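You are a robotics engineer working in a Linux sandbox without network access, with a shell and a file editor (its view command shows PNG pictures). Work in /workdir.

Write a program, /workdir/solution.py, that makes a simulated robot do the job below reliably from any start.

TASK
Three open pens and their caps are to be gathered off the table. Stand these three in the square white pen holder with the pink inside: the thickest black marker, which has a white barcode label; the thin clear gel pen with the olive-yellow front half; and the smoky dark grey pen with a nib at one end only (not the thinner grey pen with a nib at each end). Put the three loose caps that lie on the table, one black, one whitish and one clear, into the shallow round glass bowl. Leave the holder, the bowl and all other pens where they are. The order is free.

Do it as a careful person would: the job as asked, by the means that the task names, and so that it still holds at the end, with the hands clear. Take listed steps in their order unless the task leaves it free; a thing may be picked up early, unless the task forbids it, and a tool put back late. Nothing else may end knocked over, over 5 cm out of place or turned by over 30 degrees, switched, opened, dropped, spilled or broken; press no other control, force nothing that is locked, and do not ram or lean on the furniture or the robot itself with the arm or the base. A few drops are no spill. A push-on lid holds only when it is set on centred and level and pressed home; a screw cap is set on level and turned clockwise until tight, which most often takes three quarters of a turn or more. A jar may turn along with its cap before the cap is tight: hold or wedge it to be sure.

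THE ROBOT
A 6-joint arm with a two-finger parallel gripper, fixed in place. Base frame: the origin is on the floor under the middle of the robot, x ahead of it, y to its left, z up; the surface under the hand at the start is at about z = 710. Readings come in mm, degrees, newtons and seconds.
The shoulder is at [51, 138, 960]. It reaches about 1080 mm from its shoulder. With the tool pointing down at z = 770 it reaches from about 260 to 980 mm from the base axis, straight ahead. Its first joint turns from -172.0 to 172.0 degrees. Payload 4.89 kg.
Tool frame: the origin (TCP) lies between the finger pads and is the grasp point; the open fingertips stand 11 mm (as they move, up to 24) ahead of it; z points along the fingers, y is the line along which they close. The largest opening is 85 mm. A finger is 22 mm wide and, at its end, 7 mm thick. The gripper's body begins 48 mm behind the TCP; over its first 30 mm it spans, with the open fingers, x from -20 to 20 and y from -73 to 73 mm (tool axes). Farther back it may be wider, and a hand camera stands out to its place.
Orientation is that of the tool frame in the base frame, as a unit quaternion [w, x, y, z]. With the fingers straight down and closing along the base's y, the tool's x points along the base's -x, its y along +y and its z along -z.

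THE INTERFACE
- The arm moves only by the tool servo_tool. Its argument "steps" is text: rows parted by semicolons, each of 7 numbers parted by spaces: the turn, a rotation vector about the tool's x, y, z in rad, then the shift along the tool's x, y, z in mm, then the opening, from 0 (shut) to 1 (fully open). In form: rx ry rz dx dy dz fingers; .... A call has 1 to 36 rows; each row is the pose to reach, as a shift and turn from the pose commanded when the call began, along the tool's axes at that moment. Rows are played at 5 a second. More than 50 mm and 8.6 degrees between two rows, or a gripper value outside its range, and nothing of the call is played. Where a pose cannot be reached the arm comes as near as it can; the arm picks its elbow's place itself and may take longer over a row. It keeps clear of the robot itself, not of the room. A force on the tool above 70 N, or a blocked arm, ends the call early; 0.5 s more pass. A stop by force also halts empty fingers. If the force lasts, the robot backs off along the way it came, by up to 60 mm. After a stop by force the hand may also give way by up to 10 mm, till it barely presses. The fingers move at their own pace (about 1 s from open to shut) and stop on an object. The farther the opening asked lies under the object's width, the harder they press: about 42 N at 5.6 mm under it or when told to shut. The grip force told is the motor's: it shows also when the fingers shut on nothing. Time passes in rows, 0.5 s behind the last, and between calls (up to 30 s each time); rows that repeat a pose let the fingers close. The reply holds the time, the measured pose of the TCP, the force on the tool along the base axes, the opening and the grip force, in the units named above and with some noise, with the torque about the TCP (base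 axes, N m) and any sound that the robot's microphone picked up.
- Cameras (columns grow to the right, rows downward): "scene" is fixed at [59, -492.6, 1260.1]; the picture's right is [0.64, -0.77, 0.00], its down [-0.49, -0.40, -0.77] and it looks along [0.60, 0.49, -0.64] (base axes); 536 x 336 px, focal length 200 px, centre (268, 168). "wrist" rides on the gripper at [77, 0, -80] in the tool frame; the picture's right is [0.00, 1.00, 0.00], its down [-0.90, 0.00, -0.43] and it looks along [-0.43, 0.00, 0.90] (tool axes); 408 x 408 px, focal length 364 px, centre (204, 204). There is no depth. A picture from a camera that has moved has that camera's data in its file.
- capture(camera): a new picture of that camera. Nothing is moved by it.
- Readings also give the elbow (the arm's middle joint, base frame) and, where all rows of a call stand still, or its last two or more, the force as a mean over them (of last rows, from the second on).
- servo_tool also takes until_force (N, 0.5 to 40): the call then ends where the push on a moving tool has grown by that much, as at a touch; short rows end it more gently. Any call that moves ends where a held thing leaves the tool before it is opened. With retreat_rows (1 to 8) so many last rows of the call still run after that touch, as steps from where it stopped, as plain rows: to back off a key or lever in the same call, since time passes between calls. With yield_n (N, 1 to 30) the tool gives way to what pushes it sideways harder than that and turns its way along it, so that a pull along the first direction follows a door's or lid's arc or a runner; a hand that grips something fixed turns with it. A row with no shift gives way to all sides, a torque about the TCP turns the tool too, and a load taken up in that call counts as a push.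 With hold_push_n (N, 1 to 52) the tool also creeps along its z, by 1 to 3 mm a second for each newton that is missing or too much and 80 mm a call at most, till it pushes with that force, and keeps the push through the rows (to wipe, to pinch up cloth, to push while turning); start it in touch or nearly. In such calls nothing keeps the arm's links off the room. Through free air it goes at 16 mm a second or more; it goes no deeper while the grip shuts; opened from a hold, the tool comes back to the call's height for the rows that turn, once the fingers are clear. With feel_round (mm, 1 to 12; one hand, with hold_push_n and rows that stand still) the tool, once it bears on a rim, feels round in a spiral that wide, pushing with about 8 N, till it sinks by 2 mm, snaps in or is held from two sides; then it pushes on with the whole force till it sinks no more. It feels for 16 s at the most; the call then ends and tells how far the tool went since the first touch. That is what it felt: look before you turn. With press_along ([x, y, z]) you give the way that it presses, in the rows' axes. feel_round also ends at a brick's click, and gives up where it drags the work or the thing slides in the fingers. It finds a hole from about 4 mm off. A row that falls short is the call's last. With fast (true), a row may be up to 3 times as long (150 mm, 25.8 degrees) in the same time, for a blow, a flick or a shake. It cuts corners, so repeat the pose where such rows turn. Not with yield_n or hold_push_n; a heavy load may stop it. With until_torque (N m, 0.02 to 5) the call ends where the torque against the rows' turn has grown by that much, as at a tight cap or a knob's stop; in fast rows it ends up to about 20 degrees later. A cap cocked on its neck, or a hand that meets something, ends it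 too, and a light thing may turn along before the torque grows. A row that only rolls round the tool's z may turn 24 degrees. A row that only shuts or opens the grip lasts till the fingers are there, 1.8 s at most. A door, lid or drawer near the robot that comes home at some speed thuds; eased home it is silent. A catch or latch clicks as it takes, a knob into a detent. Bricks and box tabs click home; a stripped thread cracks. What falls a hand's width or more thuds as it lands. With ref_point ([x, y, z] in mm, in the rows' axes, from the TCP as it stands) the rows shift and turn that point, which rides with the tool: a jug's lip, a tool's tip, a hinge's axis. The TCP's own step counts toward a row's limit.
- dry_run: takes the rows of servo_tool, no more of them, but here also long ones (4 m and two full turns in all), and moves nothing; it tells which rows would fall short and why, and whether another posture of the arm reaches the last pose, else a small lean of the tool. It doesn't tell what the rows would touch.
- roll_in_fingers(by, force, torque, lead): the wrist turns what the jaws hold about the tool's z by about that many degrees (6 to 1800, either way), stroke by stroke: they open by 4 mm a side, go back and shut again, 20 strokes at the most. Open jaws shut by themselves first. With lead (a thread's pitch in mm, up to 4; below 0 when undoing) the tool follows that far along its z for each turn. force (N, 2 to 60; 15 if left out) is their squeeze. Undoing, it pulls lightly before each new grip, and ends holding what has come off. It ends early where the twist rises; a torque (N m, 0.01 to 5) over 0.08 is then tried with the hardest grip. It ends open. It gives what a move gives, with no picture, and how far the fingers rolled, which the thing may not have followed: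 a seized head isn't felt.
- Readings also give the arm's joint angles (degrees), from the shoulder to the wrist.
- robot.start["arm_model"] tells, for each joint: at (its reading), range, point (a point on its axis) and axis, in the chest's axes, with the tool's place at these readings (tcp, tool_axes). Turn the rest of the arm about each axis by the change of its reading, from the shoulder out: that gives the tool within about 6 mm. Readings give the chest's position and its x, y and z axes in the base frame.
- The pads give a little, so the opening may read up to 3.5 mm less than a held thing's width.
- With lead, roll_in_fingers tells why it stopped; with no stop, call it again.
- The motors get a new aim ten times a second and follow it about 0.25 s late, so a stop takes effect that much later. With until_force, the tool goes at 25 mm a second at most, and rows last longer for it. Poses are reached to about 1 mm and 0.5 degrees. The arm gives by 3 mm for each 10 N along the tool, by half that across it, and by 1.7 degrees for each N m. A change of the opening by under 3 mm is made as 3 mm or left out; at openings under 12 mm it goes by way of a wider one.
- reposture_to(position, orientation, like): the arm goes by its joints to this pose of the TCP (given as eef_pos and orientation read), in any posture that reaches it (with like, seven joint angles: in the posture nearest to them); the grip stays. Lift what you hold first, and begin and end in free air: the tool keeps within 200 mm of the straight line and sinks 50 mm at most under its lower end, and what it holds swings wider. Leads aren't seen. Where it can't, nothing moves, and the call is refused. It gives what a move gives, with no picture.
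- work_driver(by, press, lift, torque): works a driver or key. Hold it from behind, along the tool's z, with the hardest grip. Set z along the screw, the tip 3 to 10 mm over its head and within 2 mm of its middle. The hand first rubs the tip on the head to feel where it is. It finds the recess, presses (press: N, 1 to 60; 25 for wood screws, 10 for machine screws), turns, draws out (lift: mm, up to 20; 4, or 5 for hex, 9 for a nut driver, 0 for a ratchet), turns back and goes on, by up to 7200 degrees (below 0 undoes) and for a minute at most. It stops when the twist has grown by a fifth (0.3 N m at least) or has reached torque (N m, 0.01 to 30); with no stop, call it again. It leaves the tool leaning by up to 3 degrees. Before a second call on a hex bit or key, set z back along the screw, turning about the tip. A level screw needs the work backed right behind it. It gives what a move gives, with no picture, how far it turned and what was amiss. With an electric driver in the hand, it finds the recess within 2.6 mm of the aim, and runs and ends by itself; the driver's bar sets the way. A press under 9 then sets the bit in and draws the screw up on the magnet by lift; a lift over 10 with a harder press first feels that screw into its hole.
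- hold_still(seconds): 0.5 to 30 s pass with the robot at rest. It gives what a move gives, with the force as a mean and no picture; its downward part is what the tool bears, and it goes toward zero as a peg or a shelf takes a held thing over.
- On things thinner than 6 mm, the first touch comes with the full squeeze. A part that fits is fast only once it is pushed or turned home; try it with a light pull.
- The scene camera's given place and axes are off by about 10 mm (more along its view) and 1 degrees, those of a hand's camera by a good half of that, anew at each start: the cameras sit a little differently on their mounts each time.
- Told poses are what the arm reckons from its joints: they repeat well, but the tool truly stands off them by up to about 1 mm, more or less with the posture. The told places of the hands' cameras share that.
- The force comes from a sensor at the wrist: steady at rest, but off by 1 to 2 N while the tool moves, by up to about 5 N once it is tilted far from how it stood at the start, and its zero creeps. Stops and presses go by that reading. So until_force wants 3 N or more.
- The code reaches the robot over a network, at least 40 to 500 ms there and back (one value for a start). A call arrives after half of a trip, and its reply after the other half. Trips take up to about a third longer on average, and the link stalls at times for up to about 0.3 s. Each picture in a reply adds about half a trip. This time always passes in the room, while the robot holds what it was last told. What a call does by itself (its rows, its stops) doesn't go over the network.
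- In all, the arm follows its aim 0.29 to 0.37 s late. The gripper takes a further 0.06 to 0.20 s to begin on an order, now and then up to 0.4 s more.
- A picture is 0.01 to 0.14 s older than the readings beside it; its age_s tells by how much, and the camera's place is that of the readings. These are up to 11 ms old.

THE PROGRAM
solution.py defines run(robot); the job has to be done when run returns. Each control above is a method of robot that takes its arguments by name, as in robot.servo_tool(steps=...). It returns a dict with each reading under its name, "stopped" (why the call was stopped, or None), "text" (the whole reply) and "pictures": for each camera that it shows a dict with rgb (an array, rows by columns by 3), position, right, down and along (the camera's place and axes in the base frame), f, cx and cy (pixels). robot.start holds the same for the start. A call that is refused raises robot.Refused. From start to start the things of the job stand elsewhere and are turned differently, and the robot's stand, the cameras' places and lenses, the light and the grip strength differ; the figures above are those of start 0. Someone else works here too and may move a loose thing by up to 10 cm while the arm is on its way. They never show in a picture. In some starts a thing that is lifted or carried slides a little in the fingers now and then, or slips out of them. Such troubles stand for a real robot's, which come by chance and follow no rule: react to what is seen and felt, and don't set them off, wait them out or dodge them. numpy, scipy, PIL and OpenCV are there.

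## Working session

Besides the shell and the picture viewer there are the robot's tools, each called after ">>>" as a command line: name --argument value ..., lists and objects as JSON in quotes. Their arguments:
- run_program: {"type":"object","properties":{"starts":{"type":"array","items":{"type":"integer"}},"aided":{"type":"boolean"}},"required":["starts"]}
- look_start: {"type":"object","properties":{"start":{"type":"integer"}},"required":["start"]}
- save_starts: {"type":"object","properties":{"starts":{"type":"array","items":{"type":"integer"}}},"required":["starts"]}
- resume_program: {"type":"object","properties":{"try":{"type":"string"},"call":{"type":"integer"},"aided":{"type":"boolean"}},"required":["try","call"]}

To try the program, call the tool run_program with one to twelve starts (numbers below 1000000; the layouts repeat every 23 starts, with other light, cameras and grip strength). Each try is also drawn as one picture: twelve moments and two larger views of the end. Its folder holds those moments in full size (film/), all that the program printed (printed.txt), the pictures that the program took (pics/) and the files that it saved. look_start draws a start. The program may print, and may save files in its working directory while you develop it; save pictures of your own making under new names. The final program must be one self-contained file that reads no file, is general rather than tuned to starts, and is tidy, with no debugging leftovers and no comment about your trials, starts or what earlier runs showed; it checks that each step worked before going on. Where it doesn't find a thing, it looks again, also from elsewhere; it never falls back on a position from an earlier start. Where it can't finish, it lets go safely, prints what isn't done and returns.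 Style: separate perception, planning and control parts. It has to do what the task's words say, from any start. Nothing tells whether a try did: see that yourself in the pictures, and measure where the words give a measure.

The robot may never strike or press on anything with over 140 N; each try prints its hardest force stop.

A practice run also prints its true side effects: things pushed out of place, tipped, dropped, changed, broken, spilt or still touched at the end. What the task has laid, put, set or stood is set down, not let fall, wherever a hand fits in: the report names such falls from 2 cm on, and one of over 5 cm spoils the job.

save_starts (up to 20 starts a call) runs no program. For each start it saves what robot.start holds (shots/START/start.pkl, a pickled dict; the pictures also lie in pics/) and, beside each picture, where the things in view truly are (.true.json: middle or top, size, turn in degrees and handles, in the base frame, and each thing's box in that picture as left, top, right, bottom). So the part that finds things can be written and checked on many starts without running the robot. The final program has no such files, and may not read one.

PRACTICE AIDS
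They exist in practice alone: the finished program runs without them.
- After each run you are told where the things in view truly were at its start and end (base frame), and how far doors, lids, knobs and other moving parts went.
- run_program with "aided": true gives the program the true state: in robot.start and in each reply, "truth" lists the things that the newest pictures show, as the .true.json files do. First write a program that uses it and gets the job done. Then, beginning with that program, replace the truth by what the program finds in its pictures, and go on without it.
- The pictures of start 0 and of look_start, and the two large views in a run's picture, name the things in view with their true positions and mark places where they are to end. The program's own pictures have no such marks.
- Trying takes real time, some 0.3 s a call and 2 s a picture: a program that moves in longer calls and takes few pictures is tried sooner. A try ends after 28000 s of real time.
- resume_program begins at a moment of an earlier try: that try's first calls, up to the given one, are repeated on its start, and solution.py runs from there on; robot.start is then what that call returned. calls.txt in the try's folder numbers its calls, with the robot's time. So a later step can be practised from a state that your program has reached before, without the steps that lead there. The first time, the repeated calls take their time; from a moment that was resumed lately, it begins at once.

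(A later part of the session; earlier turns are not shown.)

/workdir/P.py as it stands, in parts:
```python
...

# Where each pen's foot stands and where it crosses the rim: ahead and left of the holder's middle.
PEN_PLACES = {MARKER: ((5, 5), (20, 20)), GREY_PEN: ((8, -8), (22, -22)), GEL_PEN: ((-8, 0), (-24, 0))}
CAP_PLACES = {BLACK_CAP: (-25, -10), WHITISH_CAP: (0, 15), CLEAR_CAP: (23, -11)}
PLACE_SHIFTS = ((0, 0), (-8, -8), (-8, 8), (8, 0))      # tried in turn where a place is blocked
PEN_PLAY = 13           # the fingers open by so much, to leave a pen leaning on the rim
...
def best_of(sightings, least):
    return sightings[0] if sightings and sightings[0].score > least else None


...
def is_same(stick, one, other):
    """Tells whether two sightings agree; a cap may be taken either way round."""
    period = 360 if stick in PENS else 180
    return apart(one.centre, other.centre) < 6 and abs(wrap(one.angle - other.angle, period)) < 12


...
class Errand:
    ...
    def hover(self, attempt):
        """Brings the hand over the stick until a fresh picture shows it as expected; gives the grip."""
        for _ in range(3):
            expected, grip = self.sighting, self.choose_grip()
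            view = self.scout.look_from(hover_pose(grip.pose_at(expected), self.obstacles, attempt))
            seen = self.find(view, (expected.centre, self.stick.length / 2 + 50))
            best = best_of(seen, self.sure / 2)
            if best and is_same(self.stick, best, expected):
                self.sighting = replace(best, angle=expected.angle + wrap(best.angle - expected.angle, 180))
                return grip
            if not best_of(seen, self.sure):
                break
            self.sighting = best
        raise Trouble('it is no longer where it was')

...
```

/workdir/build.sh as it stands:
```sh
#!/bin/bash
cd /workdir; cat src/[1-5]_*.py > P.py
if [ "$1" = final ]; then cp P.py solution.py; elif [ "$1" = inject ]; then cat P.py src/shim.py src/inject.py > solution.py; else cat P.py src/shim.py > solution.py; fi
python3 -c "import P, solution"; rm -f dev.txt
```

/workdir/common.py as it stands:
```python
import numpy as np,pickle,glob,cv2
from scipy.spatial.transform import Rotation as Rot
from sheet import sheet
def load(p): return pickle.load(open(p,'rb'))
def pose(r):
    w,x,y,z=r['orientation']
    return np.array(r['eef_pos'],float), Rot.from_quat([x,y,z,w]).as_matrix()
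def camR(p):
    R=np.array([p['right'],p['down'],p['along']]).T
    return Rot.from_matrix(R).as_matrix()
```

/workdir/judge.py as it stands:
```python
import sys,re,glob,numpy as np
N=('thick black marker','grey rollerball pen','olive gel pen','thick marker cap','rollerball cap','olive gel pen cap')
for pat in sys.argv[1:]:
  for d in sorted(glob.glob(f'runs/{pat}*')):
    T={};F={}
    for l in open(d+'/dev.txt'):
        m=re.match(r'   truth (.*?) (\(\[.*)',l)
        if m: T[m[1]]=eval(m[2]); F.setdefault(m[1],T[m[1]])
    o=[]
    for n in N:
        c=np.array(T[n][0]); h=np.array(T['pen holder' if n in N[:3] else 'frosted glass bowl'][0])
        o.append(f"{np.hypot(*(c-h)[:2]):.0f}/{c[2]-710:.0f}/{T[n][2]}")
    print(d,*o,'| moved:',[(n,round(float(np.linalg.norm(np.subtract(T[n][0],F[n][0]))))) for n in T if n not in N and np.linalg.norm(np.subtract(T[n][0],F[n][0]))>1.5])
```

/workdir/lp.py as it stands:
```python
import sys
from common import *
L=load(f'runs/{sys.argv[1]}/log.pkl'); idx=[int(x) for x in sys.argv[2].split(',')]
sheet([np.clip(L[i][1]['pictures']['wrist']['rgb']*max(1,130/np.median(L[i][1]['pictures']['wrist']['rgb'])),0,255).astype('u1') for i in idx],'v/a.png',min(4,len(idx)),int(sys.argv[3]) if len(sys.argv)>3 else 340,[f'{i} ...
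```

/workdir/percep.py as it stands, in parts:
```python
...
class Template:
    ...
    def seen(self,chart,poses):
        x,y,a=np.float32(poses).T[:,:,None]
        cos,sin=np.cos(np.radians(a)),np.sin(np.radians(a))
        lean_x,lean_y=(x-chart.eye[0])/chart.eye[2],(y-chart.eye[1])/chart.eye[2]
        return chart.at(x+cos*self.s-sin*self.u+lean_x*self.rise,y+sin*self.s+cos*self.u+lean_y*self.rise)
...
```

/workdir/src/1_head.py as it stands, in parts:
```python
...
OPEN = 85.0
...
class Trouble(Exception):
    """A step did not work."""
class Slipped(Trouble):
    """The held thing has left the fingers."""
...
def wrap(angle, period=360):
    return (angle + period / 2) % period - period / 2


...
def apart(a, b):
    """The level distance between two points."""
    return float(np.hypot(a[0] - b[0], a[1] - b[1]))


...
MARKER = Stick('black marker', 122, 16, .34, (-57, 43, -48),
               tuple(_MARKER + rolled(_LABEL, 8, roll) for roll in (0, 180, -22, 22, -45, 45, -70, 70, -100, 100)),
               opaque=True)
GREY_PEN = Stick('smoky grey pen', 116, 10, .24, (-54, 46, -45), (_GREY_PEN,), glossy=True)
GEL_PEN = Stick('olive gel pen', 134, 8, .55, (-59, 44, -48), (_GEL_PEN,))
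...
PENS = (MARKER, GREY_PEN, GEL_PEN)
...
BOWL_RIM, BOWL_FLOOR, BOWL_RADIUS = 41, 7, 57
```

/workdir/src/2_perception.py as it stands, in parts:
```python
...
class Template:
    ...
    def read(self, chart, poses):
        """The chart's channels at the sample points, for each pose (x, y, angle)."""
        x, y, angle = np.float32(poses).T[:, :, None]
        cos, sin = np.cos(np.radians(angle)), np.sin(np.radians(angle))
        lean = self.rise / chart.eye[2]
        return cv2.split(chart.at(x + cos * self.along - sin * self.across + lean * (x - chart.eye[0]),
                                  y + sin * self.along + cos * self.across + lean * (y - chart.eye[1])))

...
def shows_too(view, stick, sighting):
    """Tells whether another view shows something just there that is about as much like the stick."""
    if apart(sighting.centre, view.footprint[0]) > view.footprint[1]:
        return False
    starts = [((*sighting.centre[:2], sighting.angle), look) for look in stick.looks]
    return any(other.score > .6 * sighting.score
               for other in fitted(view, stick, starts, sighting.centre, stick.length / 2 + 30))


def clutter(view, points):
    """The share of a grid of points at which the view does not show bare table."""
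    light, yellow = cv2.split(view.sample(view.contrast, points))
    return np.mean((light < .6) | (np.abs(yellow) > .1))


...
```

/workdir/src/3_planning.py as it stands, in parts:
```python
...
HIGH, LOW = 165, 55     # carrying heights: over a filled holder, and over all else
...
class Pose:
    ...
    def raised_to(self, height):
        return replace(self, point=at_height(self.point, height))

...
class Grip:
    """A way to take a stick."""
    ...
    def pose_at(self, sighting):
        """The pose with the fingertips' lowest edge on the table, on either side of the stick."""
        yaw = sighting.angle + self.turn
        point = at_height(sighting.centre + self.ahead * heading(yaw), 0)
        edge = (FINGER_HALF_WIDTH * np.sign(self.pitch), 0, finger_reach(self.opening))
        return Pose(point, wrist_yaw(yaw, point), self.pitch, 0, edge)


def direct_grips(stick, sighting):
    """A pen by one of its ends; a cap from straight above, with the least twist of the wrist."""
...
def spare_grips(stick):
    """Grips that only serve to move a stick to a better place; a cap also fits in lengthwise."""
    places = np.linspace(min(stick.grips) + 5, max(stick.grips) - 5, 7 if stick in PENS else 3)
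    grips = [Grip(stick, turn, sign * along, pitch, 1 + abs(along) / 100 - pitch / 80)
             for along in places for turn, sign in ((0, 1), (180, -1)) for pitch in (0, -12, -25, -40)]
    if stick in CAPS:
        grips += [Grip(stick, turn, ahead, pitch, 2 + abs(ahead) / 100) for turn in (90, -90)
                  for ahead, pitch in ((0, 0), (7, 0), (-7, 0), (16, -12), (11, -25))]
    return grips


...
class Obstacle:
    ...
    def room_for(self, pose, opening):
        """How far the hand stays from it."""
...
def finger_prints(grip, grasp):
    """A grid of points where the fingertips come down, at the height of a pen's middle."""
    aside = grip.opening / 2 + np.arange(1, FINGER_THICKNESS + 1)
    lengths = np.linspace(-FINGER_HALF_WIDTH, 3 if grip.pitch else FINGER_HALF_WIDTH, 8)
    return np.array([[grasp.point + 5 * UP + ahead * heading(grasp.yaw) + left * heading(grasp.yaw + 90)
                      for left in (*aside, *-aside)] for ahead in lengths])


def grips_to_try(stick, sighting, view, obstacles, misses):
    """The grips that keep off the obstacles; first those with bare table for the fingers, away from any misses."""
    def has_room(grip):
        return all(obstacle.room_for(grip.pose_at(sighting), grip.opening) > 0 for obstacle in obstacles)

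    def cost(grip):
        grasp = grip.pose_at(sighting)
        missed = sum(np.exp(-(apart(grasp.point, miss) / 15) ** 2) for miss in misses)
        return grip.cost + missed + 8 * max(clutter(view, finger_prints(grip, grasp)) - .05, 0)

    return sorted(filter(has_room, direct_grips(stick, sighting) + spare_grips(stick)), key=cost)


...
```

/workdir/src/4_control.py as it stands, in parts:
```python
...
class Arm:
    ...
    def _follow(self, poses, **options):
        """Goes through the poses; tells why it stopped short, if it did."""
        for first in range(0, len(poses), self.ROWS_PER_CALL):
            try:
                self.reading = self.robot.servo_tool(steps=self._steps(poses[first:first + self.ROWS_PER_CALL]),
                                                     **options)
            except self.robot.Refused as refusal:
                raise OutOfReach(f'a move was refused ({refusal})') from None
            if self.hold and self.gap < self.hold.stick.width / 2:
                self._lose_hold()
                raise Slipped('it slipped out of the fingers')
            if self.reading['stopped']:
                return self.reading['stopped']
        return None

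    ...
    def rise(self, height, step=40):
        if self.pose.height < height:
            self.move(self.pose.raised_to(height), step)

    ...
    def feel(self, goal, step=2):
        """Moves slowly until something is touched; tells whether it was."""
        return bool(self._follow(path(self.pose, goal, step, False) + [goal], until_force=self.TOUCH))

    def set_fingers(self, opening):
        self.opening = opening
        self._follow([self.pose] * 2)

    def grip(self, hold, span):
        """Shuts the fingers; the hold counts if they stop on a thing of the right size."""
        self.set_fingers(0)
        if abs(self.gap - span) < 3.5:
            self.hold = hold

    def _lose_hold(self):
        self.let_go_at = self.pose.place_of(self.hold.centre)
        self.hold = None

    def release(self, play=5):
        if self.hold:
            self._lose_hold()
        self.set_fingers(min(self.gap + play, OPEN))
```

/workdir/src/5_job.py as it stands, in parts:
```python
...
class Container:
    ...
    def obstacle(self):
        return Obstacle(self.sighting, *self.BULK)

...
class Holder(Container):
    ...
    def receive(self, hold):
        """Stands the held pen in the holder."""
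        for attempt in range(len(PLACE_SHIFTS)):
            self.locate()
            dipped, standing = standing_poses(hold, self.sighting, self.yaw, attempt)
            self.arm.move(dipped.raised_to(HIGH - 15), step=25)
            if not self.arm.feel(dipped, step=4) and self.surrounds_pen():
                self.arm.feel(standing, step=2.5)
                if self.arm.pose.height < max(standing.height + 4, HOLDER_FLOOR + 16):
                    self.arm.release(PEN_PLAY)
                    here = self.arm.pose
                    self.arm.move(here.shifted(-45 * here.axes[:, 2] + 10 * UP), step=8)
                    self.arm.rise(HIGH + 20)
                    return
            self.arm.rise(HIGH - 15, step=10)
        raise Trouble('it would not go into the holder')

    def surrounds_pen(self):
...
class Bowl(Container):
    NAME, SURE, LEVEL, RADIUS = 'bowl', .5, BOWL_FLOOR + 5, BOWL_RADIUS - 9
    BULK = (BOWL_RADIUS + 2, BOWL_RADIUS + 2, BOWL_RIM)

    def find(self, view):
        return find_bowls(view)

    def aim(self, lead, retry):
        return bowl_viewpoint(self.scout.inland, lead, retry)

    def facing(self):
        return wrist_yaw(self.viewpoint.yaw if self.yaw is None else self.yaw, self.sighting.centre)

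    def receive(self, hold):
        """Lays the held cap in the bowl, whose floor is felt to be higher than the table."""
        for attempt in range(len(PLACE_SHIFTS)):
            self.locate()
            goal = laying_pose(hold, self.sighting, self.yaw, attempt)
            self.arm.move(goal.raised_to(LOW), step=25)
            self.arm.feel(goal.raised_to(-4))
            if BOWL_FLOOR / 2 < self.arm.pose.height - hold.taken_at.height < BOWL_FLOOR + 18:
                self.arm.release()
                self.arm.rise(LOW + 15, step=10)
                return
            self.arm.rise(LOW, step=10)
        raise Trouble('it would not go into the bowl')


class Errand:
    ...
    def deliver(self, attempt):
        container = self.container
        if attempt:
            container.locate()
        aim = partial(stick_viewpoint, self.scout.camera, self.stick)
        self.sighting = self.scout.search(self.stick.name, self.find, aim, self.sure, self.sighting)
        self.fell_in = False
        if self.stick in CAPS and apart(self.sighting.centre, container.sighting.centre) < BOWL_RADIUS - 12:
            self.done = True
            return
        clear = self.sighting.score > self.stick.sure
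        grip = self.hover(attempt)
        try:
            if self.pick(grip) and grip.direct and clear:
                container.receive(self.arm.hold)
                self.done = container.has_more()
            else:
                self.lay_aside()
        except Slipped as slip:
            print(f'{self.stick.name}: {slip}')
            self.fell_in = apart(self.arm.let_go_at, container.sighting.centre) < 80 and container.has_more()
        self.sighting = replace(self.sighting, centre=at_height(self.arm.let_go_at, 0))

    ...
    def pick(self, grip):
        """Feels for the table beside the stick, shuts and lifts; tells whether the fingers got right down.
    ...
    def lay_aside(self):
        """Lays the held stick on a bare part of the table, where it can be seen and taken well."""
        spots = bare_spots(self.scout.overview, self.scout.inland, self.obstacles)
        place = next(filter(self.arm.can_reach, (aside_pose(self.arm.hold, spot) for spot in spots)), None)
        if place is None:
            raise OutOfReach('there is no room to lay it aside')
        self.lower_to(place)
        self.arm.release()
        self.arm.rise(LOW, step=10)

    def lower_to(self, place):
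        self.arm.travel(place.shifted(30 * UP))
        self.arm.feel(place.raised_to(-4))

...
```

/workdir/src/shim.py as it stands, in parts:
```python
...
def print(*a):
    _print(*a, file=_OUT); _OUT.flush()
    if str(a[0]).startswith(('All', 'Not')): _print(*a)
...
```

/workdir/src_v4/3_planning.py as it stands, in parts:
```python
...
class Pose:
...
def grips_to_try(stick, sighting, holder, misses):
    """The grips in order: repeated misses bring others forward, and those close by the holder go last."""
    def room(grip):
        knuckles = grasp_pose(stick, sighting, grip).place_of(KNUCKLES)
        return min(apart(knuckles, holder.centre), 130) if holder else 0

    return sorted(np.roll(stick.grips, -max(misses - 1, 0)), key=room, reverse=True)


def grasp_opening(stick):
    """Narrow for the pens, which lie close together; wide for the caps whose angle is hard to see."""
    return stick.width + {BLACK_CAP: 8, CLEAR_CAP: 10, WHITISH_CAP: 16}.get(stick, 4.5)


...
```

```bash
cd /workdir && cat > ed.py <<'EOF'
H, Pc, Pl, C, J = ('src/1_head.py', 'src/2_perception.py', 'src/3_planning.py', 'src/4_control.py', 'src/5_job.py')
def sub(path, old, new):
    s = open(path).read()
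    assert s.count(old) == 1, (path, old[:60], s.count(old))
    open(path, 'w').write(s.replace(old, new))
EOF
python3 - <<'EOF'
from ed import *
sub(Pl, '''    places = np.linspace(min(stick.grips) + 5, max(stick.grips) - 5, 7 if stick in PENS else 3)
    grips = [Grip(stick, turn, sign * along, pitch, 1 + abs(along) / 100 - pitch / 80)
             for along in places for turn, sign in ((0, 1), (180, -1)) for pitch in (0, -12, -25, -40)]
''', '''    reach = max(stick.grips) - 2 if stick in PENS else stick.length / 2
    grips = [Grip(stick, turn, ahead + 5 * (pitch < 0), pitch, 1 + abs(ahead) / stick.length - pitch / 80)
             for ahead in np.linspace(-reach, reach, 7) for turn in (0, 180) for pitch in (0, -12, -25, -40)]
''')
sub(Pl, '''    def has_room(grip):
        return all(obstacle.room_for(grip.pose_at(sighting), grip.opening) > 0 for obstacle in obstacles)

    def cost(grip):
        grasp = grip.pose_at(sighting)
        missed = sum(np.exp(-(apart(grasp.point, miss) / 15) ** 2) for miss in misses)
        return grip.cost + missed + 8 * max(clutter(view, finger_prints(grip, grasp)) - .05, 0)

    return sorted(filter(has_room, direct_grips(stick, sighting) + spare_grips(stick)), key=cost)
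''', '''    def room(grip):
        return min(obstacle.room_for(grip.pose_at(sighting), grip.opening) for obstacle in obstacles)

    def cost(grip):
        grasp = grip.pose_at(sighting)
        missed = sum(np.exp(-(apart(grasp.point, miss) / 15) ** 2) for miss in misses)
        crowded = 8 * max(clutter(view, finger_prints(grip, grasp)) - .05, 0) + 2 * np.exp(-room(grip) / 4)
        return grip.cost + missed + crowded

    return sorted((grip for grip in direct_grips(stick, sighting) + spare_grips(stick) if room(grip) > -1), key=cost)
''')
sub(C, '''            if self.hold and self.gap < self.hold.stick.width / 2:
                self._lose_hold()
                raise Slipped('it slipped out of the fingers')
            if self.reading['stopped']:
                return self.reading['stopped']
''', '''            stopped = self.reading['stopped'] or ''
            if self.hold and (self.gap < 2.5 or 'left the tool' in stopped):
                self._lose_hold()
                raise Slipped('it slipped out of the fingers')
            if stopped:
                return stopped
''')
sub(C, '''    def grip(self, hold, span):
        """Shuts the fingers; the hold counts if they stop on a thing of the right size."""
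        self.set_fingers(0)
        if abs(self.gap - span) < 3.5:
''', '''    def is_shut_on(self, span):
        return abs(self.gap - span) < 3.5

    def grip(self, hold, span):
        """Shuts the fingers; the hold counts if they stop on a thing of the right size."""
        self.set_fingers(0)
        if self.is_shut_on(span):
''')
sub(J, "BULK = (BOWL_RADIUS + 2, BOWL_RADIUS + 2, BOWL_RIM)", "BULK = (BOWL_RADIUS + 4, BOWL_RADIUS + 4, BOWL_RIM)")
sub(J, '''        """Stands the held pen in the holder."""''', '''        """Stands the held pen in the holder; tells whether that worked."""''')
sub(J, '''                    self.arm.rise(HIGH + 20)
                    return
''', '''                    self.arm.rise(HIGH + 20)
                    return True
''')
sub(J, "        raise Trouble('it would not go into the holder')\n", "        return False\n")
sub(J, '''        """Lays the held cap in the bowl, whose floor is felt to be higher than the table."""''',
 '''        """Lays the held cap in the bowl, whose floor is felt to be higher than the table; tells whether that worked.

        A cap that has ridden up between the fingers would fall, so it is not let go.
        """''')
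sub(J, '''            self.arm.feel(goal.raised_to(-4))
            if BOWL_FLOOR''', '''            self.arm.feel(goal.raised_to(-4))
            if not self.arm.is_shut_on(hold.stick.width):
                break
            if BOWL_FLOOR''')
sub(J, '''                self.arm.rise(LOW + 15, step=10)
                return
''', '''                self.arm.rise(LOW + 15, step=10)
                return True
''')
sub(J, "        raise Trouble('it would not go into the bowl')\n", "        return False\n")
sub(J, '''            if self.pick(grip) and grip.direct and clear:
                container.receive(self.arm.hold)
''', '''            if self.pick(grip) and grip.direct and clear and container.receive(self.arm.hold):
''')
sub(J, '''        self.lower_to(place)
        self.arm.release()
''', '''        self.lower_to(place)
        self.arm.release(OPEN)
''')
EOF
./build.sh inject; awk 'length>120{print FILENAME": "FNR}' src/[1-5]*.py; grep -n "" runs/032_start405/calls.txt | sed -n '345,352p' | cut -c1-140
```

```text
345:345 705.8 s servo_tool
346:346 708.2 s servo_tool
347:347 708.3 s dry_run
348:348 710.4 s servo_tool
349:349 717.6 s servo_tool
350:350 719.4 s servo_tool
351:351 719.5 s capture
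352:352 722.0 s servo_tool
```

>>> run_program --starts '[405,406,407,408]' --aided true

```text
start 405: the program ran to its end; ended at 821 s after 406 calls; force stops 0; side effects: none; picture: runs/033_start405/film.png
truly, at the start (base frame, mm): thick black marker middle [582.0, -97.0, 718.0], turned -97.0 degrees; pen holder middle [733.0, -206.0, 761.0], turned 89.0 degrees; thick marker cap middle [592.0, -387.0, 717.0], turned -125.0 degrees; frosted glass bowl middle [251.0, -296.0, 730.0], turned 35.0 degrees; grey rollerball pen middle [584.0, -35.0, 715.0], turned -92.0 degrees; rollerball cap middle [554.0, -392.0, 715.0], turned 12.0 degrees; olive gel pen middle [583.0, -71.0, 714.0], turned -94.0 degrees; olive gel pen cap middle [700.0, -436.0, 714.0], turned 81.0 degrees; short grey twin marker cap middle [510.0, -276.0, 721.0], turned 92.0 degrees; short black twin marker cap middle [508.0, -318.0, 714.0], turned 90.0 degrees; short fine liner cap middle [506.0, -299.0, 714.0], turned 90.0 degrees; blue gel pen middle [540.0, -286.0, 719.0], turned -89.0 degrees; short red twin marker cap middle [508.0, -270.0, 714.0], turned 92.0 degrees; black gel pen middle [548.0, -308.0, 714.0], turned -90.0 degrees; red gel pen middle [543.0, -280.0, 714.0], turned -88.0 degrees; grey twin marker middle [574.0, -274.0, 721.0], turned -88.0 degrees
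truly, at the end (base frame, mm): thick black marker middle [750.0, -189.0, 775.0], turned 92.0 degrees; pen holder middle [733.0, -206.0, 761.0], turned 89.0 degrees; thick marker cap middle [216.0, -314.0, 725.0], turned 128.0 degrees; frosted glass bowl middle [230.0, -292.0, 730.0], turned 36.0 degrees; rollerball cap middle [218.0, -278.0, 723.0], turned 130.0 degrees; olive gel pen cap middle [257.0, -285.0, 722.0], turned -52.0 degrees; short red twin marker cap middle [508.0, -270.0, 714.0], turned 92.0 degrees; white gel pen middle [536.0, -244.0, 714.0], turned -90.0 degrees; blue gel pen middle [540.0, -286.0, 719.0], turned -89.0 degrees; frosted gel pen middle [550.0, -219.0, 714.0], turned -97.0 degrees; black gel pen middle [548.0, -308.0, 714.0], turned -90.0 degrees; black charcoal pencil middle [558.0, -259.0, 714.0], turned -88.0 degrees; grey twin marker middle [574.0, -274.0, 721.0], turned -88.0 degrees; dark sketching pencil middle [569.0, -291.0, 714.0], turned -90.0 degrees; black fine liner middle [571.0, -299.0, 714.0], turned -90.0 degrees; black twin marker middle [572.0, -318.0, 714.0], turned -90.0 degrees
truly, parts that move: broad pen nib turns from 0 (shut) to 2 (open) degrees: 0 at the start, 0 to 0 on the way, 0 at the end; album cover turns from 0 (shut) to 178 (open) degrees: -0 at the start, -0 to -0 on the way, -0 at the end
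All three pens stand in the holder and all three caps lie in the bowl.

start 406: the program ran to its end; ended at 720 s after 349 calls; force stops 0; side effects: none; picture: runs/033_start406/film.png
truly, at the start (base frame, mm): thick black marker middle [682.0, -97.0, 718.0], turned -97.0 degrees; pen holder middle [923.0, -46.0, 761.0], turned -79.0 degrees; thick marker cap middle [692.0, -388.0, 717.0], turned -125.0 degrees; frosted glass bowl middle [329.0, -319.0, 730.0], turned 129.0 degrees; grey rollerball pen middle [684.0, -35.0, 715.0], turned -92.0 degrees; rollerball cap middle [654.0, -392.0, 715.0], turned 12.0 degrees; olive gel pen middle [683.0, -71.0, 714.0], turned -94.0 degrees; olive gel pen cap middle [800.0, -436.0, 714.0], turned 81.0 degrees; short grey twin marker cap middle [610.0, -277.0, 721.0], turned 92.0 degrees; short red twin marker cap middle [608.0, -270.0, 714.0], turned 92.0 degrees; white gel pen middle [636.0, -244.0, 714.0], turned -90.0 degrees; short fine liner cap middle [606.0, -299.0, 714.0], turned 90.0 degrees; blue gel pen middle [640.0, -286.0, 719.0], turned -89.0 degrees; short black twin marker cap middle [608.0, -319.0, 714.0], turned 90.0 degrees; frosted gel pen middle [650.0, -220.0, 714.0], turned -97.0 degrees; broad pen nib middle [626.0, -134.0, 714.0], turned to 0.0 degrees (shut 0.0, open 2.0)
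truly, at the end (base frame, mm): thick black marker middle [936.0, -27.0, 774.0], turned 110.0 degrees; pen holder middle [923.0, -46.0, 761.0], turned -79.0 degrees; thick marker cap middle [320.0, -351.0, 725.0], turned -53.0 degrees; frosted glass bowl middle [326.0, -318.0, 730.0], turned 130.0 degrees; grey rollerball pen middle [948.0, -63.0, 772.0], turned 94.0 degrees; rollerball cap middle [315.0, -304.0, 723.0], turned -52.0 degrees; olive gel pen cap middle [350.0, -311.0, 722.0], turned 128.0 degrees; blue gel pen middle [640.0, -286.0, 719.0], turned -89.0 degrees; white gel pen middle [636.0, -244.0, 714.0], turned -90.0 degrees; red gel pen middle [642.0, -280.0, 714.0], turned -88.0 degrees; frosted gel pen middle [650.0, -220.0, 714.0], turned -97.0 degrees; black charcoal pencil middle [658.0, -259.0, 714.0], turned -88.0 degrees; grey twin marker middle [674.0, -274.0, 721.0], turned -88.0 degrees; black twin marker middle [672.0, -319.0, 714.0], turned -90.0 degrees; long double marker cap middle [652.0, -118.0, 716.0], turned 82.0 degrees; grey twin-tip pen middle [687.0, -145.0, 714.0], turned -100.0 degrees
truly, parts that move: broad pen nib turns from 0 (shut) to 2 (open) degrees: 0 at the start, 0 to 0 on the way, 0 at the end; album cover turns from 0 (shut) to 178 (open) degrees: -0 at the start, -0 to -0 on the way, -0 at the end; pen button slides from 0 (shut) to 5 (open) mm: -0 at the start, -0 to -0 on the way, -0 at the end
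All three pens stand in the holder and all three caps lie in the bowl.

start 407: the program ran to its end; ended at 1337 s after 649 calls; force stops 0; side effects: thick marker cap was let fall 4 cm into its place; picture: runs/033_start407/film.png
truly, at the start (base frame, mm): thick black marker middle [632.0, -97.0, 718.0], turned -97.0 degrees; pen holder middle [996.0, -110.0, 761.0], turned 53.0 degrees; thick marker cap middle [642.0, -387.0, 717.0], turned -125.0 degrees; frosted glass bowl middle [419.0, -634.0, 730.0], turned 56.0 degrees; grey rollerball pen middle [634.0, -35.0, 715.0], turned -92.0 degrees; rollerball cap middle [604.0, -392.0, 715.0], turned 12.0 degrees; olive gel pen middle [633.0, -71.0, 714.0], turned -94.0 degrees; olive gel pen cap middle [750.0, -436.0, 714.0], turned 81.0 degrees; short black twin marker cap middle [558.0, -318.0, 714.0], turned 90.0 degrees; short fine liner cap middle [556.0, -299.0, 714.0], turned 90.0 degrees; short grey twin marker cap middle [560.0, -276.0, 721.0], turned 92.0 degrees; black gel pen middle [598.0, -308.0, 714.0], turned -90.0 degrees; blue gel pen middle [590.0, -286.0, 719.0], turned -89.0 degrees; short red twin marker cap middle [558.0, -270.0, 714.0], turned 92.0 degrees; black twin marker middle [622.0, -318.0, 714.0], turned -90.0 degrees; red gel pen middle [593.0, -280.0, 714.0], turned -88.0 degrees
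truly, at the end (base frame, mm): pen holder middle [996.0, -110.0, 761.0], turned 52.0 degrees; thick marker cap middle [430.0, -568.0, 718.0], turned -110.0 degrees; frosted glass bowl middle [421.0, -633.0, 730.0], turned 56.0 degrees; rollerball cap middle [405.0, -626.0, 723.0], turned 159.0 degrees; olive gel pen cap middle [437.0, -612.0, 722.0], turned -21.0 degrees; short black twin marker cap middle [558.0, -318.0, 714.0], turned 90.0 degrees; black gel pen middle [598.0, -308.0, 714.0], turned -90.0 degrees; black twin marker middle [622.0, -318.0, 714.0], turned -90.0 degrees; short grey twin marker cap middle [560.0, -276.0, 721.0], turned 92.0 degrees; blue gel pen middle [590.0, -286.0, 719.0], turned -89.0 degrees; black fine liner middle [621.0, -299.0, 714.0], turned -90.0 degrees; dark sketching pencil middle [619.0, -291.0, 714.0], turned -90.0 degrees; grey twin marker middle [624.0, -274.0, 721.0], turned -88.0 degrees; long black twin marker cap middle [662.0, -319.0, 714.0], turned -90.0 degrees; black charcoal pencil middle [608.0, -259.0, 714.0], turned -88.0 degrees; white gel pen middle [586.0, -244.0, 714.0], turned -90.0 degrees
truly, parts that move: broad pen nib turns from 0 (shut) to 2 (open) degrees: 0 at the start, 0 to 0 on the way, 0 at the end; album cover turns from 0 (shut) to 178 (open) degrees: -0 at the start, -0 to -0 on the way, -0 at the end; third album page turns from 0 (shut) to 152 (open) degrees: -0 at the start, -0 to -0 on the way, -0 at the end; pen button slides from 0 (shut) to 5 (open) mm: -0 at the start, -0 to -0 on the way, -0 at the end
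Not done: black cap

start 408: the program ran to its end; ended at 847 s after 347 calls; force stops 0; side effects: none; picture: runs/033_start408/film.png
truly, at the start (base frame, mm): thick black marker middle [682.0, -97.0, 718.0], turned -97.0 degrees; pen holder middle [867.0, -39.0, 761.0], turned -170.0 degrees; thick marker cap middle [692.0, -387.0, 717.0], turned -125.0 degrees; frosted glass bowl middle [344.0, -557.0, 730.0], turned -139.0 degrees; grey rollerball pen middle [684.0, -35.0, 715.0], turned -92.0 degrees; rollerball cap middle [654.0, -392.0, 715.0], turned 12.0 degrees; olive gel pen middle [683.0, -71.0, 714.0], turned -94.0 degrees; olive gel pen cap middle [800.0, -436.0, 714.0], turned 81.0 degrees; short black twin marker cap middle [608.0, -318.0, 714.0], turned 90.0 degrees; short fine liner cap middle [606.0, -299.0, 714.0], turned 90.0 degrees
truly, at the end (base frame, mm): thick black marker middle [882.0, -19.0, 775.0], turned 100.0 degrees; pen holder middle [867.0, -39.0, 761.0], turned -170.0 degrees; thick marker cap middle [340.0, -581.0, 725.0], turned 147.0 degrees; frosted glass bowl middle [344.0, -557.0, 730.0], turned -139.0 degrees; rollerball cap middle [333.0, -548.0, 723.0], turned 146.0 degrees; olive gel pen cap middle [368.0, -543.0, 722.0], turned 146.0 degrees; black gel pen middle [648.0, -308.0, 714.0], turned -90.0 degrees; blue gel pen middle [640.0, -286.0, 719.0], turned -89.0 degrees; black twin marker middle [672.0, -318.0, 714.0], turned -90.0 degrees; black fine liner middle [671.0, -299.0, 714.0], turned -90.0 degrees; dark sketching pencil middle [669.0, -291.0, 714.0], turned -90.0 degrees; white gel pen middle [636.0, -244.0, 714.0], turned -90.0 degrees; grey twin marker middle [674.0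, -274.0, 721.0], turned -88.0 degrees; black charcoal pencil middle [658.0, -259.0, 714.0], turned -88.0 degrees; long black twin marker cap middle [712.0, -319.0, 714.0], turned -90.0 degrees; frosted gel pen middle [650.0, -219.0, 714.0], turned -97.0 degrees
truly, parts that move: broad pen nib turns from 0 (shut) to 2 (open) degrees: 0 at the start, 0 to 0 on the way, 0 at the end; album cover turns from 0 (shut) to 178 (open) degrees: -0 at the start, -0 to -0 on the way, -0 at the end; pen button slides from 0 (shut) to 5 (open) mm: -0 at the start, -0 to -0 on the way, -0 at the end
All three pens stand in the holder and all three caps lie in the bowl.
```

```bash
cd /workdir && python3 story.py 033 | grep -v "marker:\|pen:"; python3 judge.py 033
```

```text
runs/033_start405 
 black cap: [#40 0,0 .53] g16.7 D-near [#44 0,0 .66] g17.1 IN 
 whitish cap: [#48 6,0 .62] g11.8 D-near [#52 -27,0s .51 r3] g12.9 ASIDE [#55 6,0 .58] g11.0 IN 
 clear cap: [#59 0,0 .8] g8.7 D-near [#64 0,0 .74] g10.3 IN
runs/033_start406 
 black cap: [#34 0,0 .57] g16.8 D-near [#38 0,0 .65 r20] g15.1 IN 
 whitish cap: [#42 6,0 .67] g11.1 D-near [#48 16,-12s .31 r3] g54.4 ASIDE [#51 -6,0 .64] g11.5 IN 
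 clear cap: [#55 0,0 .75] g8.8 D-near [#59 0,0 .83 r36] g10.7 IN
runs/033_start407 
 black cap: [#38 0,0 .56] g16.7 D-near gone#46 gone#49 gone#52 gone#55 gone#58 gone#61 gone#64 gone#67 gone#70 
 whitish cap: [#72 6,0 .63] g11.5 D-near [#77 16,-12s .53 r-4] blocked [#80 16,-12s .58 r4] g54.4 ASIDE [#84 -6,0 .41] g13.7 SLIP [#91 -6,0 .68] g13.7 IN 
 clear cap: [#95 0,0 .81] g10.4 D-near [#99 14,0 .75 r17] g8.8 IN gone#103 gone#106 gone#109 gone#112 gone#115 gone#118 gone#121 gone#124 gone#127 gone#130 black cap
runs/033_start408 
 black cap: [#34 0,0 .54] g16.8 D-near [#38 24,-12s .72 r6] g16.0 ASIDE [#41 0,0 .69] g15.6 IN 
 whitish cap: [#45 6,0 .53] g13.7 D-near [#48 32,-25s .26 r8] g12.1 ASIDE [#51 6,0 .65] g11.3 IN 
 clear cap: [#55 0,0 .76] g10.9 D-near [#59 -14,0 .78 r8] g10.9 IN
runs/033_start405 24/65/168 28/62/170 21/71/168 26/15/91 18/13/90 28/12/90 | moved: [('frosted glass bowl', 21)]
runs/033_start406 23/64/166 30/62/172 18/69/163 34/15/91 18/13/90 25/12/90 | moved: [('frosted glass bowl', 3)]
runs/033_start407 23/64/167 30/62/172 21/71/169 66/8/91 17/13/90 26/12/90 | moved: [('frosted glass bowl', 2)]
runs/033_start408 25/65/169 30/62/171 21/71/169 24/15/91 14/13/90 28/12/90 | moved: []
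```

```bash
cd /workdir && grep -n "truth frosted glass" -B2 runs/033_start405/dev.txt | cut -c1-130 | sed -n '4,16p'; grep -n "PIC 4[0-9]$" -A1 runs/033_start407/dev.txt | grep -v "^--" | cut -c1-150; python3 lp.py 033_start407 43,44,45,46,48,49,52,55 340
```

```text
--
302-   truth olive gel pen ([716.0, -206.0, 782.0], 90.0, 171)
303-192 deliver/receive/feel 403.8 [681.6, -206.6, 836.9] 8.0 [1.4, 2.6, -2.2] -15.3 
304:   truth frosted glass bowl ([252.0, -296.0, 732.0], 35.0, 3)
305-   truth olive gel pen ([717.0, -206.0, 782.0], 90.0, 169)
306-193 deliver/receive/release/set_fingers 405.2 [681.1, -206.8, 837.0] 20.9 [1.5, 2.6, -2.2] -15.5 
307:   truth frosted glass bowl ([251.0, -296.0, 732.0], 35.0, 2)
308-   truth olive gel pen ([712.0, -207.0, 781.0], 90.0, 168)
309-194 deliver/receive/move 408.3 [636.7, -206.9, 855.0] 20.9 [1.4, 2.9, -2.4] -18.1 
310:   truth frosted glass bowl ([230.0, -292.0, 730.0], 36.0, 0)
324:197 deliver/locate/search/close_in/tour/look_from/look/picture PIC 40
325-    find_bowls  [([418.4, -633.2], 0.0, 0.72)]
328:201 deliver/search/close_in/tour/look_from/look/picture PIC 41
329-    find_sticks black cap [([430.1, -566.4], 341.4, 0.8)]
332:205 deliver/search/close_in/tour/look_from/look/picture PIC 42
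333-    find_sticks black cap [([427.7, -567.9], 342.1, 0.15), ([415.4, -564.6], 168.2, 0.05)]
336:209 deliver/search/all_leads/tour/look_from/look/picture PIC 43
337-211 deliver/search/all_leads/tour/look_from/travel/move 493.6 [401.8, -600.0, 1027.2] 84.8 [-0.1, 1.0, 0.0] -20.6 
338:212 deliver/search/all_leads/tour/look_from/look/picture PIC 44
339-    find_sticks black cap [([430.7, -566.8], 339.1, 0.69), ([563.7, -319.3], 0.4, 0.07)]
343:216 deliver/search/close_in/tour/look_from/look/picture PIC 45
344-    find_sticks black cap [([429.6, -566.7], 164.1, 0.67)]
347:220 deliver/hover/look_from/look/picture PIC 46
348-    find_sticks black cap [([429.3, -568.3], 342.9, 0.15)]
353:225 deliver/locate/search/close_in/tour/look_from/look/picture PIC 47
354-    find_bowls  [([418.3, -633.4], 0.0, 0.74)]
357:229 deliver/search/close_in/tour/look_from/look/picture PIC 48
358-    find_sticks black cap [([429.7, -566.7], 164.9, 0.67)]
361:233 deliver/hover/look_from/look/picture PIC 49
362-    find_sticks black cap [([430.8, -568.7], 342.5, 0.11), ([444.7, -564.7], 347.2, 0.02)]
```

View /workdir/v/a.png

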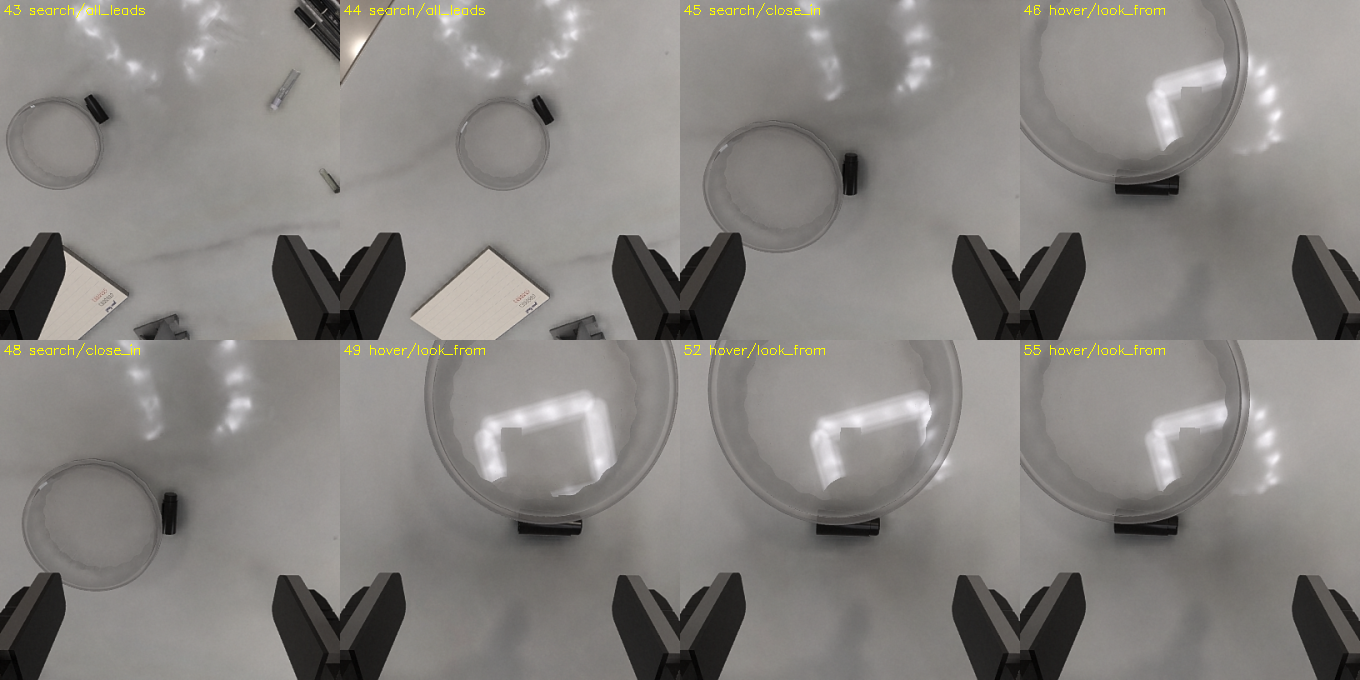

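```bash
cd /workdir && python3 story.py 033_start405 | head -4; sed -n '292,303p' runs/033_start405/dev.txt | cut -c1-150; ls runs/033_start405 runs/033_start405/film | head -30; python3 - <<'EOF'
import pickle,numpy as np
s=pickle.load(open('/workdir/shots/0/start.pkl','rb'))
print(s['arm_model'])
L=pickle.load(open('/workdir/runs/033_start405/log.pkl','rb'))
for i,(w,r) in enumerate(L):
    if 'surrounds' in w: print(i,r['last']['eef_pos'],r['last']['joint angles'],r['last']['elbow'])
EOF
```

```text
runs/033_start405 
 black marker: [#19 57,-25 .65] g16.3 SLIP [#22 57,-25 .65] g16.3 IN 
 smoky grey pen: [#27 54,-25 .73] g10.3 SLIP [#30 54,-25 .83] g10.3 IN 
 olive gel pen: [#35 59,-25 .9] g8.0 IN 
   truth olive gel pen ([666.0, -267.0, 891.0], 89.0, 115)
187 deliver/receive/locate/search/close_in/tour/look_from/look/picture PIC 36
    find_holders  [([732.2, -206.0], 0.3, 0.92)]
188 deliver/receive/move 388.8 [722.6, -206.0, 988.3] 8.0 [0.9, 2.0, -1.2] -25.3 
   truth olive gel pen ([737.0, -206.0, 925.0], 90.0, 171)
189 deliver/receive/feel 394.4 [723.2, -206.6, 893.6] 8.0 [0.9, 2.3, -0.7] -25.2 
   truth olive gel pen ([738.0, -207.0, 830.0], 90.0, 171)
190 deliver/receive/surrounds_pen/look/picture PIC 37
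dipped 0.3157068062827225
191 deliver/receive/feel 402.4 [683.3, -205.5, 837.9] 8.0 [1.5, 2.8, -1.4] -16.8 
   truth olive gel pen ([716.0, -206.0, 782.0], 90.0, 171)
192 deliver/receive/feel 403.8 [681.6, -206.6, 836.9] 8.0 [1.4, 2.6, -2.2] -15.3 
runs/033_start405:
calls.txt
cam.pkl
dev.txt
film
film.png
log.pkl
pics
printed.txt
solution.py

runs/033_start405/film:
00_0s.png
01_26s.png
02_57s.png
03_106s.png
04_144s.png
05_192s.png
06_244s.png
07_301s.png
08_381s.png
09_538s.png
10_668s.png
11_821s.png
{'at': [3.87, 6.88, 0.0, 85.67, 92.64, 90.02, 3.92], 'range': [[-170.0, 170.0], [-95.0, 112.0], [0.0, 0.0], [2.0, 164.0], [-66.0, 273.0], [-170.0, 170.0], [-175.0, 175.0]], 'point': [[60.0, 0.0, 0.0], [50.7, 137.7, 0.0], [50.7, 137.7, 0.0], [110.4, 10.4, 421.9], [501.1, 36.8, 404.4], [492.5, 163.6, 404.4], [592.4, 170.3, 304.6]], 'axis': [[0.0, 0.0, 1.0], [-0.0675, 0.9977, 0.0], [0.0, 0.0, 0.0], [-0.0675, 0.9977, 0.0], [0.0675, -0.9977, 0.0], [-0.9977, -0.0675, -0.0014], [0.0014, -0.0003, -1.0]], 'slides': [False, False, False, False, False, False, False], 'tcp': [592.6, 170.2, 162.5], 'tool_axes': [[-1.0, 0.0009, -0.0014], [0.0009, 1.0, -0.0003], [0.0014, -0.0003, -1.0]]}
24 [737.7, -200.9, 885.9] [-37.4, 37.0, 0.0, 115.6, 201.0, 60.9, -23.6] [267.0, -150.0, 1300.0]
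32 [737.1, -214.2, 879.5] [-38.7, 38.7, 0.0, 115.1, 203.0, 59.6, -23.4] [272.0, -160.7, 1292.0]
37 [723.2, -206.6, 893.6] [-39.3, 35.4, 0.0, 117.7, 201.2, 58.6, -25.2] [255.0, -150.0, 1305.9]
```

```bash
cd /workdir && python3 - <<'EOF'
from ed import *
sub(Pl, '''# Where each pen's foot stands and where it crosses the rim: ahead and left of the holder's middle.
PEN_PLACES = {MARKER: ((5, 5), (20, 20)), GREY_PEN: ((8, -8), (22, -22)), GEL_PEN: ((-8, 0), (-24, 0))}
''', '''# Where each pen's foot stands and where it crosses the rim: ahead and left of the holder's middle.
# None leans towards the robot, as that would bring the arm's wrist down near the table.
PEN_PLACES = {MARKER: ((5, 5), (20, 20)), GREY_PEN: ((8, -8), (22, -22)), GEL_PEN: ((-14, -2), (-15, -23))}
''')
sub(J, '''            best = best_of(seen, self.sure / 2)
            if best and is_same(self.stick, best, expected):
                self.sighting = replace(best, angle=expected.angle + wrap(best.angle - expected.angle, 180))
                return grip
            if not best_of(seen, self.sure):
                break
            self.sighting = best
''', '''            if seen and is_same(self.stick, seen[0], expected):
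                if best_of(seen, self.sure / 2):
                    self.sighting = replace(seen[0], angle=expected.angle + wrap(seen[0].angle - expected.angle, 180))
                return grip
            if not best_of(seen, self.sure):
                break
            self.sighting = seen[0]
''')
EOF
sed -i 's/^WHICH = .*/WHICH = (BLACK_CAP,); PB = PS = 0/' src/inject.py; ./build.sh inject; awk 'length>120{print FILENAME": "FNR}' src/[1-5]*.py
```

```text
(no output)
```

>>> run_program --starts '[405,407]' --aided true

```text
start 405: the program ran to its end; ended at 538 s after 261 calls; force stops 0; side effects: none; picture: runs/034_start405/film.png
truly, at the start (base frame, mm): thick black marker middle [582.0, -97.0, 718.0], turned -97.0 degrees; pen holder middle [733.0, -206.0, 761.0], turned 89.0 degrees; thick marker cap middle [592.0, -387.0, 717.0], turned -125.0 degrees; frosted glass bowl middle [251.0, -296.0, 730.0], turned 35.0 degrees; grey rollerball pen middle [584.0, -35.0, 715.0], turned -92.0 degrees; rollerball cap middle [554.0, -392.0, 715.0], turned 12.0 degrees; olive gel pen middle [583.0, -71.0, 714.0], turned -94.0 degrees; olive gel pen cap middle [700.0, -436.0, 714.0], turned 81.0 degrees; short grey twin marker cap middle [510.0, -276.0, 721.0], turned 92.0 degrees; short black twin marker cap middle [508.0, -318.0, 714.0], turned 90.0 degrees; short fine liner cap middle [506.0, -299.0, 714.0], turned 90.0 degrees; blue gel pen middle [540.0, -286.0, 719.0], turned -89.0 degrees; short red twin marker cap middle [508.0, -270.0, 714.0], turned 92.0 degrees; black gel pen middle [548.0, -308.0, 714.0], turned -90.0 degrees; red gel pen middle [543.0, -280.0, 714.0], turned -88.0 degrees; grey twin marker middle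 [574.0, -274.0, 721.0], turned -88.0 degrees
truly, at the end (base frame, mm): thick black marker middle [753.0, -190.0, 775.0], turned 93.0 degrees; pen holder middle [733.0, -206.0, 761.0], turned 89.0 degrees; thick marker cap middle [240.0, -318.0, 725.0], turned 127.0 degrees; frosted glass bowl middle [251.0, -296.0, 730.0], turned 35.0 degrees; rollerball cap middle [241.0, -283.0, 723.0], turned 128.0 degrees; olive gel pen cap middle [277.0, -288.0, 722.0], turned 128.0 degrees; short red twin marker cap middle [508.0, -270.0, 714.0], turned 92.0 degrees; white gel pen middle [536.0, -244.0, 714.0], turned -90.0 degrees; blue gel pen middle [540.0, -286.0, 719.0], turned -89.0 degrees; frosted gel pen middle [550.0, -219.0, 714.0], turned -97.0 degrees; black gel pen middle [548.0, -308.0, 714.0], turned -90.0 degrees; black charcoal pencil middle [558.0, -259.0, 714.0], turned -88.0 degrees; grey twin marker middle [574.0, -274.0, 721.0], turned -88.0 degrees; dark sketching pencil middle [569.0, -291.0, 714.0], turned -90.0 degrees; black fine liner middle [571.0, -299.0, 714.0], turned -90.0 degrees; black twin marker middle [572.0, -318.0, 714.0], turned -90.0 degrees
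truly, parts that move: broad pen nib turns from 0 (shut) to 2 (open) degrees: 0 at the start, 0 to 0 on the way, 0 at the end; album cover turns from 0 (shut) to 178 (open) degrees: -0 at the start, -0 to -0 on the way, -0 at the end
All three pens stand in the holder and all three caps lie in the bowl.

start 407: the program ran to its end; ended at 629 s after 263 calls; force stops 0; side effects: none; picture: runs/034_start407/film.png
truly, at the start (base frame, mm): thick black marker middle [632.0, -97.0, 718.0], turned -97.0 degrees; pen holder middle [996.0, -110.0, 761.0], turned 53.0 degrees; thick marker cap middle [642.0, -387.0, 717.0], turned -125.0 degrees; frosted glass bowl middle [419.0, -634.0, 730.0], turned 56.0 degrees; grey rollerball pen middle [634.0, -35.0, 715.0], turned -92.0 degrees; rollerball cap middle [604.0, -392.0, 715.0], turned 12.0 degrees; olive gel pen middle [633.0, -71.0, 714.0], turned -94.0 degrees; olive gel pen cap middle [750.0, -436.0, 714.0], turned 81.0 degrees; short black twin marker cap middle [558.0, -318.0, 714.0], turned 90.0 degrees; short fine liner cap middle [556.0, -299.0, 714.0], turned 90.0 degrees; short grey twin marker cap middle [560.0, -276.0, 721.0], turned 92.0 degrees; black gel pen middle [598.0, -308.0, 714.0], turned -90.0 degrees; blue gel pen middle [590.0, -286.0, 719.0], turned -89.0 degrees; short red twin marker cap middle [558.0, -270.0, 714.0], turned 92.0 degrees; black twin marker middle [622.0, -318.0, 714.0], turned -90.0 degrees; red gel pen middle [593.0, -280.0, 714.0], turned -88.0 degrees
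truly, at the end (base frame, mm): pen holder middle [996.0, -110.0, 761.0], turned 52.0 degrees; thick marker cap middle [422.0, -658.0, 725.0], turned 161.0 degrees; frosted glass bowl middle [420.0, -636.0, 730.0], turned 57.0 degrees; rollerball cap middle [407.0, -631.0, 723.0], turned 160.0 degrees; olive gel pen cap middle [439.0, -617.0, 722.0], turned 160.0 degrees; short black twin marker cap middle [558.0, -318.0, 714.0], turned 90.0 degrees; black gel pen middle [598.0, -308.0, 714.0], turned -90.0 degrees; black twin marker middle [622.0, -318.0, 714.0], turned -90.0 degrees; short grey twin marker cap middle [560.0, -276.0, 721.0], turned 92.0 degrees; blue gel pen middle [590.0, -286.0, 719.0], turned -89.0 degrees; black fine liner middle [621.0, -299.0, 714.0], turned -90.0 degrees; dark sketching pencil middle [619.0, -291.0, 714.0], turned -90.0 degrees; long black twin marker cap middle [662.0, -319.0, 714.0], turned -90.0 degrees; grey twin marker middle [624.0, -274.0, 721.0], turned -88.0 degrees; long fine liner cap middle [661.0, -299.0, 715.0], turned -90.0 degrees; black charcoal pencil middle [608.0, -259.0, 714.0], turned -88.0 degrees
truly, parts that move: broad pen nib turns from 0 (shut) to 2 (open) degrees: 0 at the start, 0 to 0 on the way, 0 at the end; album cover turns from 0 (shut) to 178 (open) degrees: -0 at the start, -0 to -0 on the way, -0 at the end; third album page turns from 0 (shut) to 152 (open) degrees: -0 at the start, -0 to -0 on the way, -0 at the end; pen button slides from 0 (shut) to 5 (open) mm: -0 at the start, -0 to -0 on the way, -0 at the end
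All three pens stand in the holder and all three caps lie in the bowl.
```

```bash
cd /workdir && python3 story.py 034; python3 judge.py 034; grep -h "receive/release" -B4 -A3 runs/034_start405/dev.txt | grep -i "olive gel pen \|receive/" | sed -n '9,18p' | cut -c1-120
```

```text
runs/034_start405 
 black marker: [#19 57,-25 .64] g16.3 IN 
 smoky grey pen: [#24 54,-25 .72] g10.3 IN 
 olive gel pen: [#29 59,-25 .9] g8.0 IN 
 black cap: [#34 0,0 .53] g16.7 D-near [#38 0,0 .65] g17.1 IN 
 whitish cap: [#42 6,0 .62] g11.0 IN 
 clear cap: [#46 0,0 .8] g10.6 IN
runs/034_start407 
 black marker: [#19 57,-25 .68] g16.4 SLIP [#22 57,-25 .69] g16.4 IN 
 smoky grey pen: [#27 54,-25 .74] g10.4 IN 
 olive gel pen: [#32 59,-25 .87] g7.9 IN 
 black cap: [#37 0,0 .58] g16.7 D-near [#40 -11,0 .55 r7] g16.0 IN 
 whitish cap: [#44 6,0 .66] g11.5 IN 
 clear cap: [#48 0,0 .8] g8.5 IN
runs/034_start405 26/65/169 30/62/171 24/70/166 25/15/91 16/13/90 27/12/90 | moved: []
runs/034_start407 23/64/166 28/62/170 25/70/165 22/15/91 14/13/90 27/12/90 | moved: [('frosted glass bowl', 2)]
122 deliver/receive/move 246.4 [695.7, -233.6, 874.4] 23.2 [1.8, 2.2, -1.9] -23.0 
123 deliver/receive/rise/move 247.8 [695.9, -233.6, 907.6] 23.2 [1.5, 2.7, -2.1] -23.0 
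149 deliver/receive/feel 312.4 [695.4, -232.4, 845.7] 8.0 [1.8, 2.5, -1.0] -16.7 
   truth olive gel pen ([720.0, -221.0, 787.0], 90.0, 169)
150 deliver/receive/feel 314.1 [693.4, -234.9, 839.3] 8.0 [1.8, 2.9, -1.3] -14.5 
   truth olive gel pen ([720.0, -223.0, 781.0], 89.0, 167)
151 deliver/receive/release/set_fingers 315.5 [693.4, -234.9, 839.2] 20.9 [1.8, 2.5, -1.1] -14.5 
   truth olive gel pen ([719.0, -226.0, 780.0], 89.0, 166)
152 deliver/receive/move 318.6 [651.9, -237.6, 867.6] 20.9 [2.1, 2.5, -1.2] -18.4 
153 deliver/receive/rise/move 320.0 [652.1, -237.8, 905.5] 20.9 [1.9, 2.3, -1.9] -18.4 
```

```bash
cd /workdir && ./build.sh && rm -rf src_v6 && cp -r src src_v6
```

```text
(no output)
```

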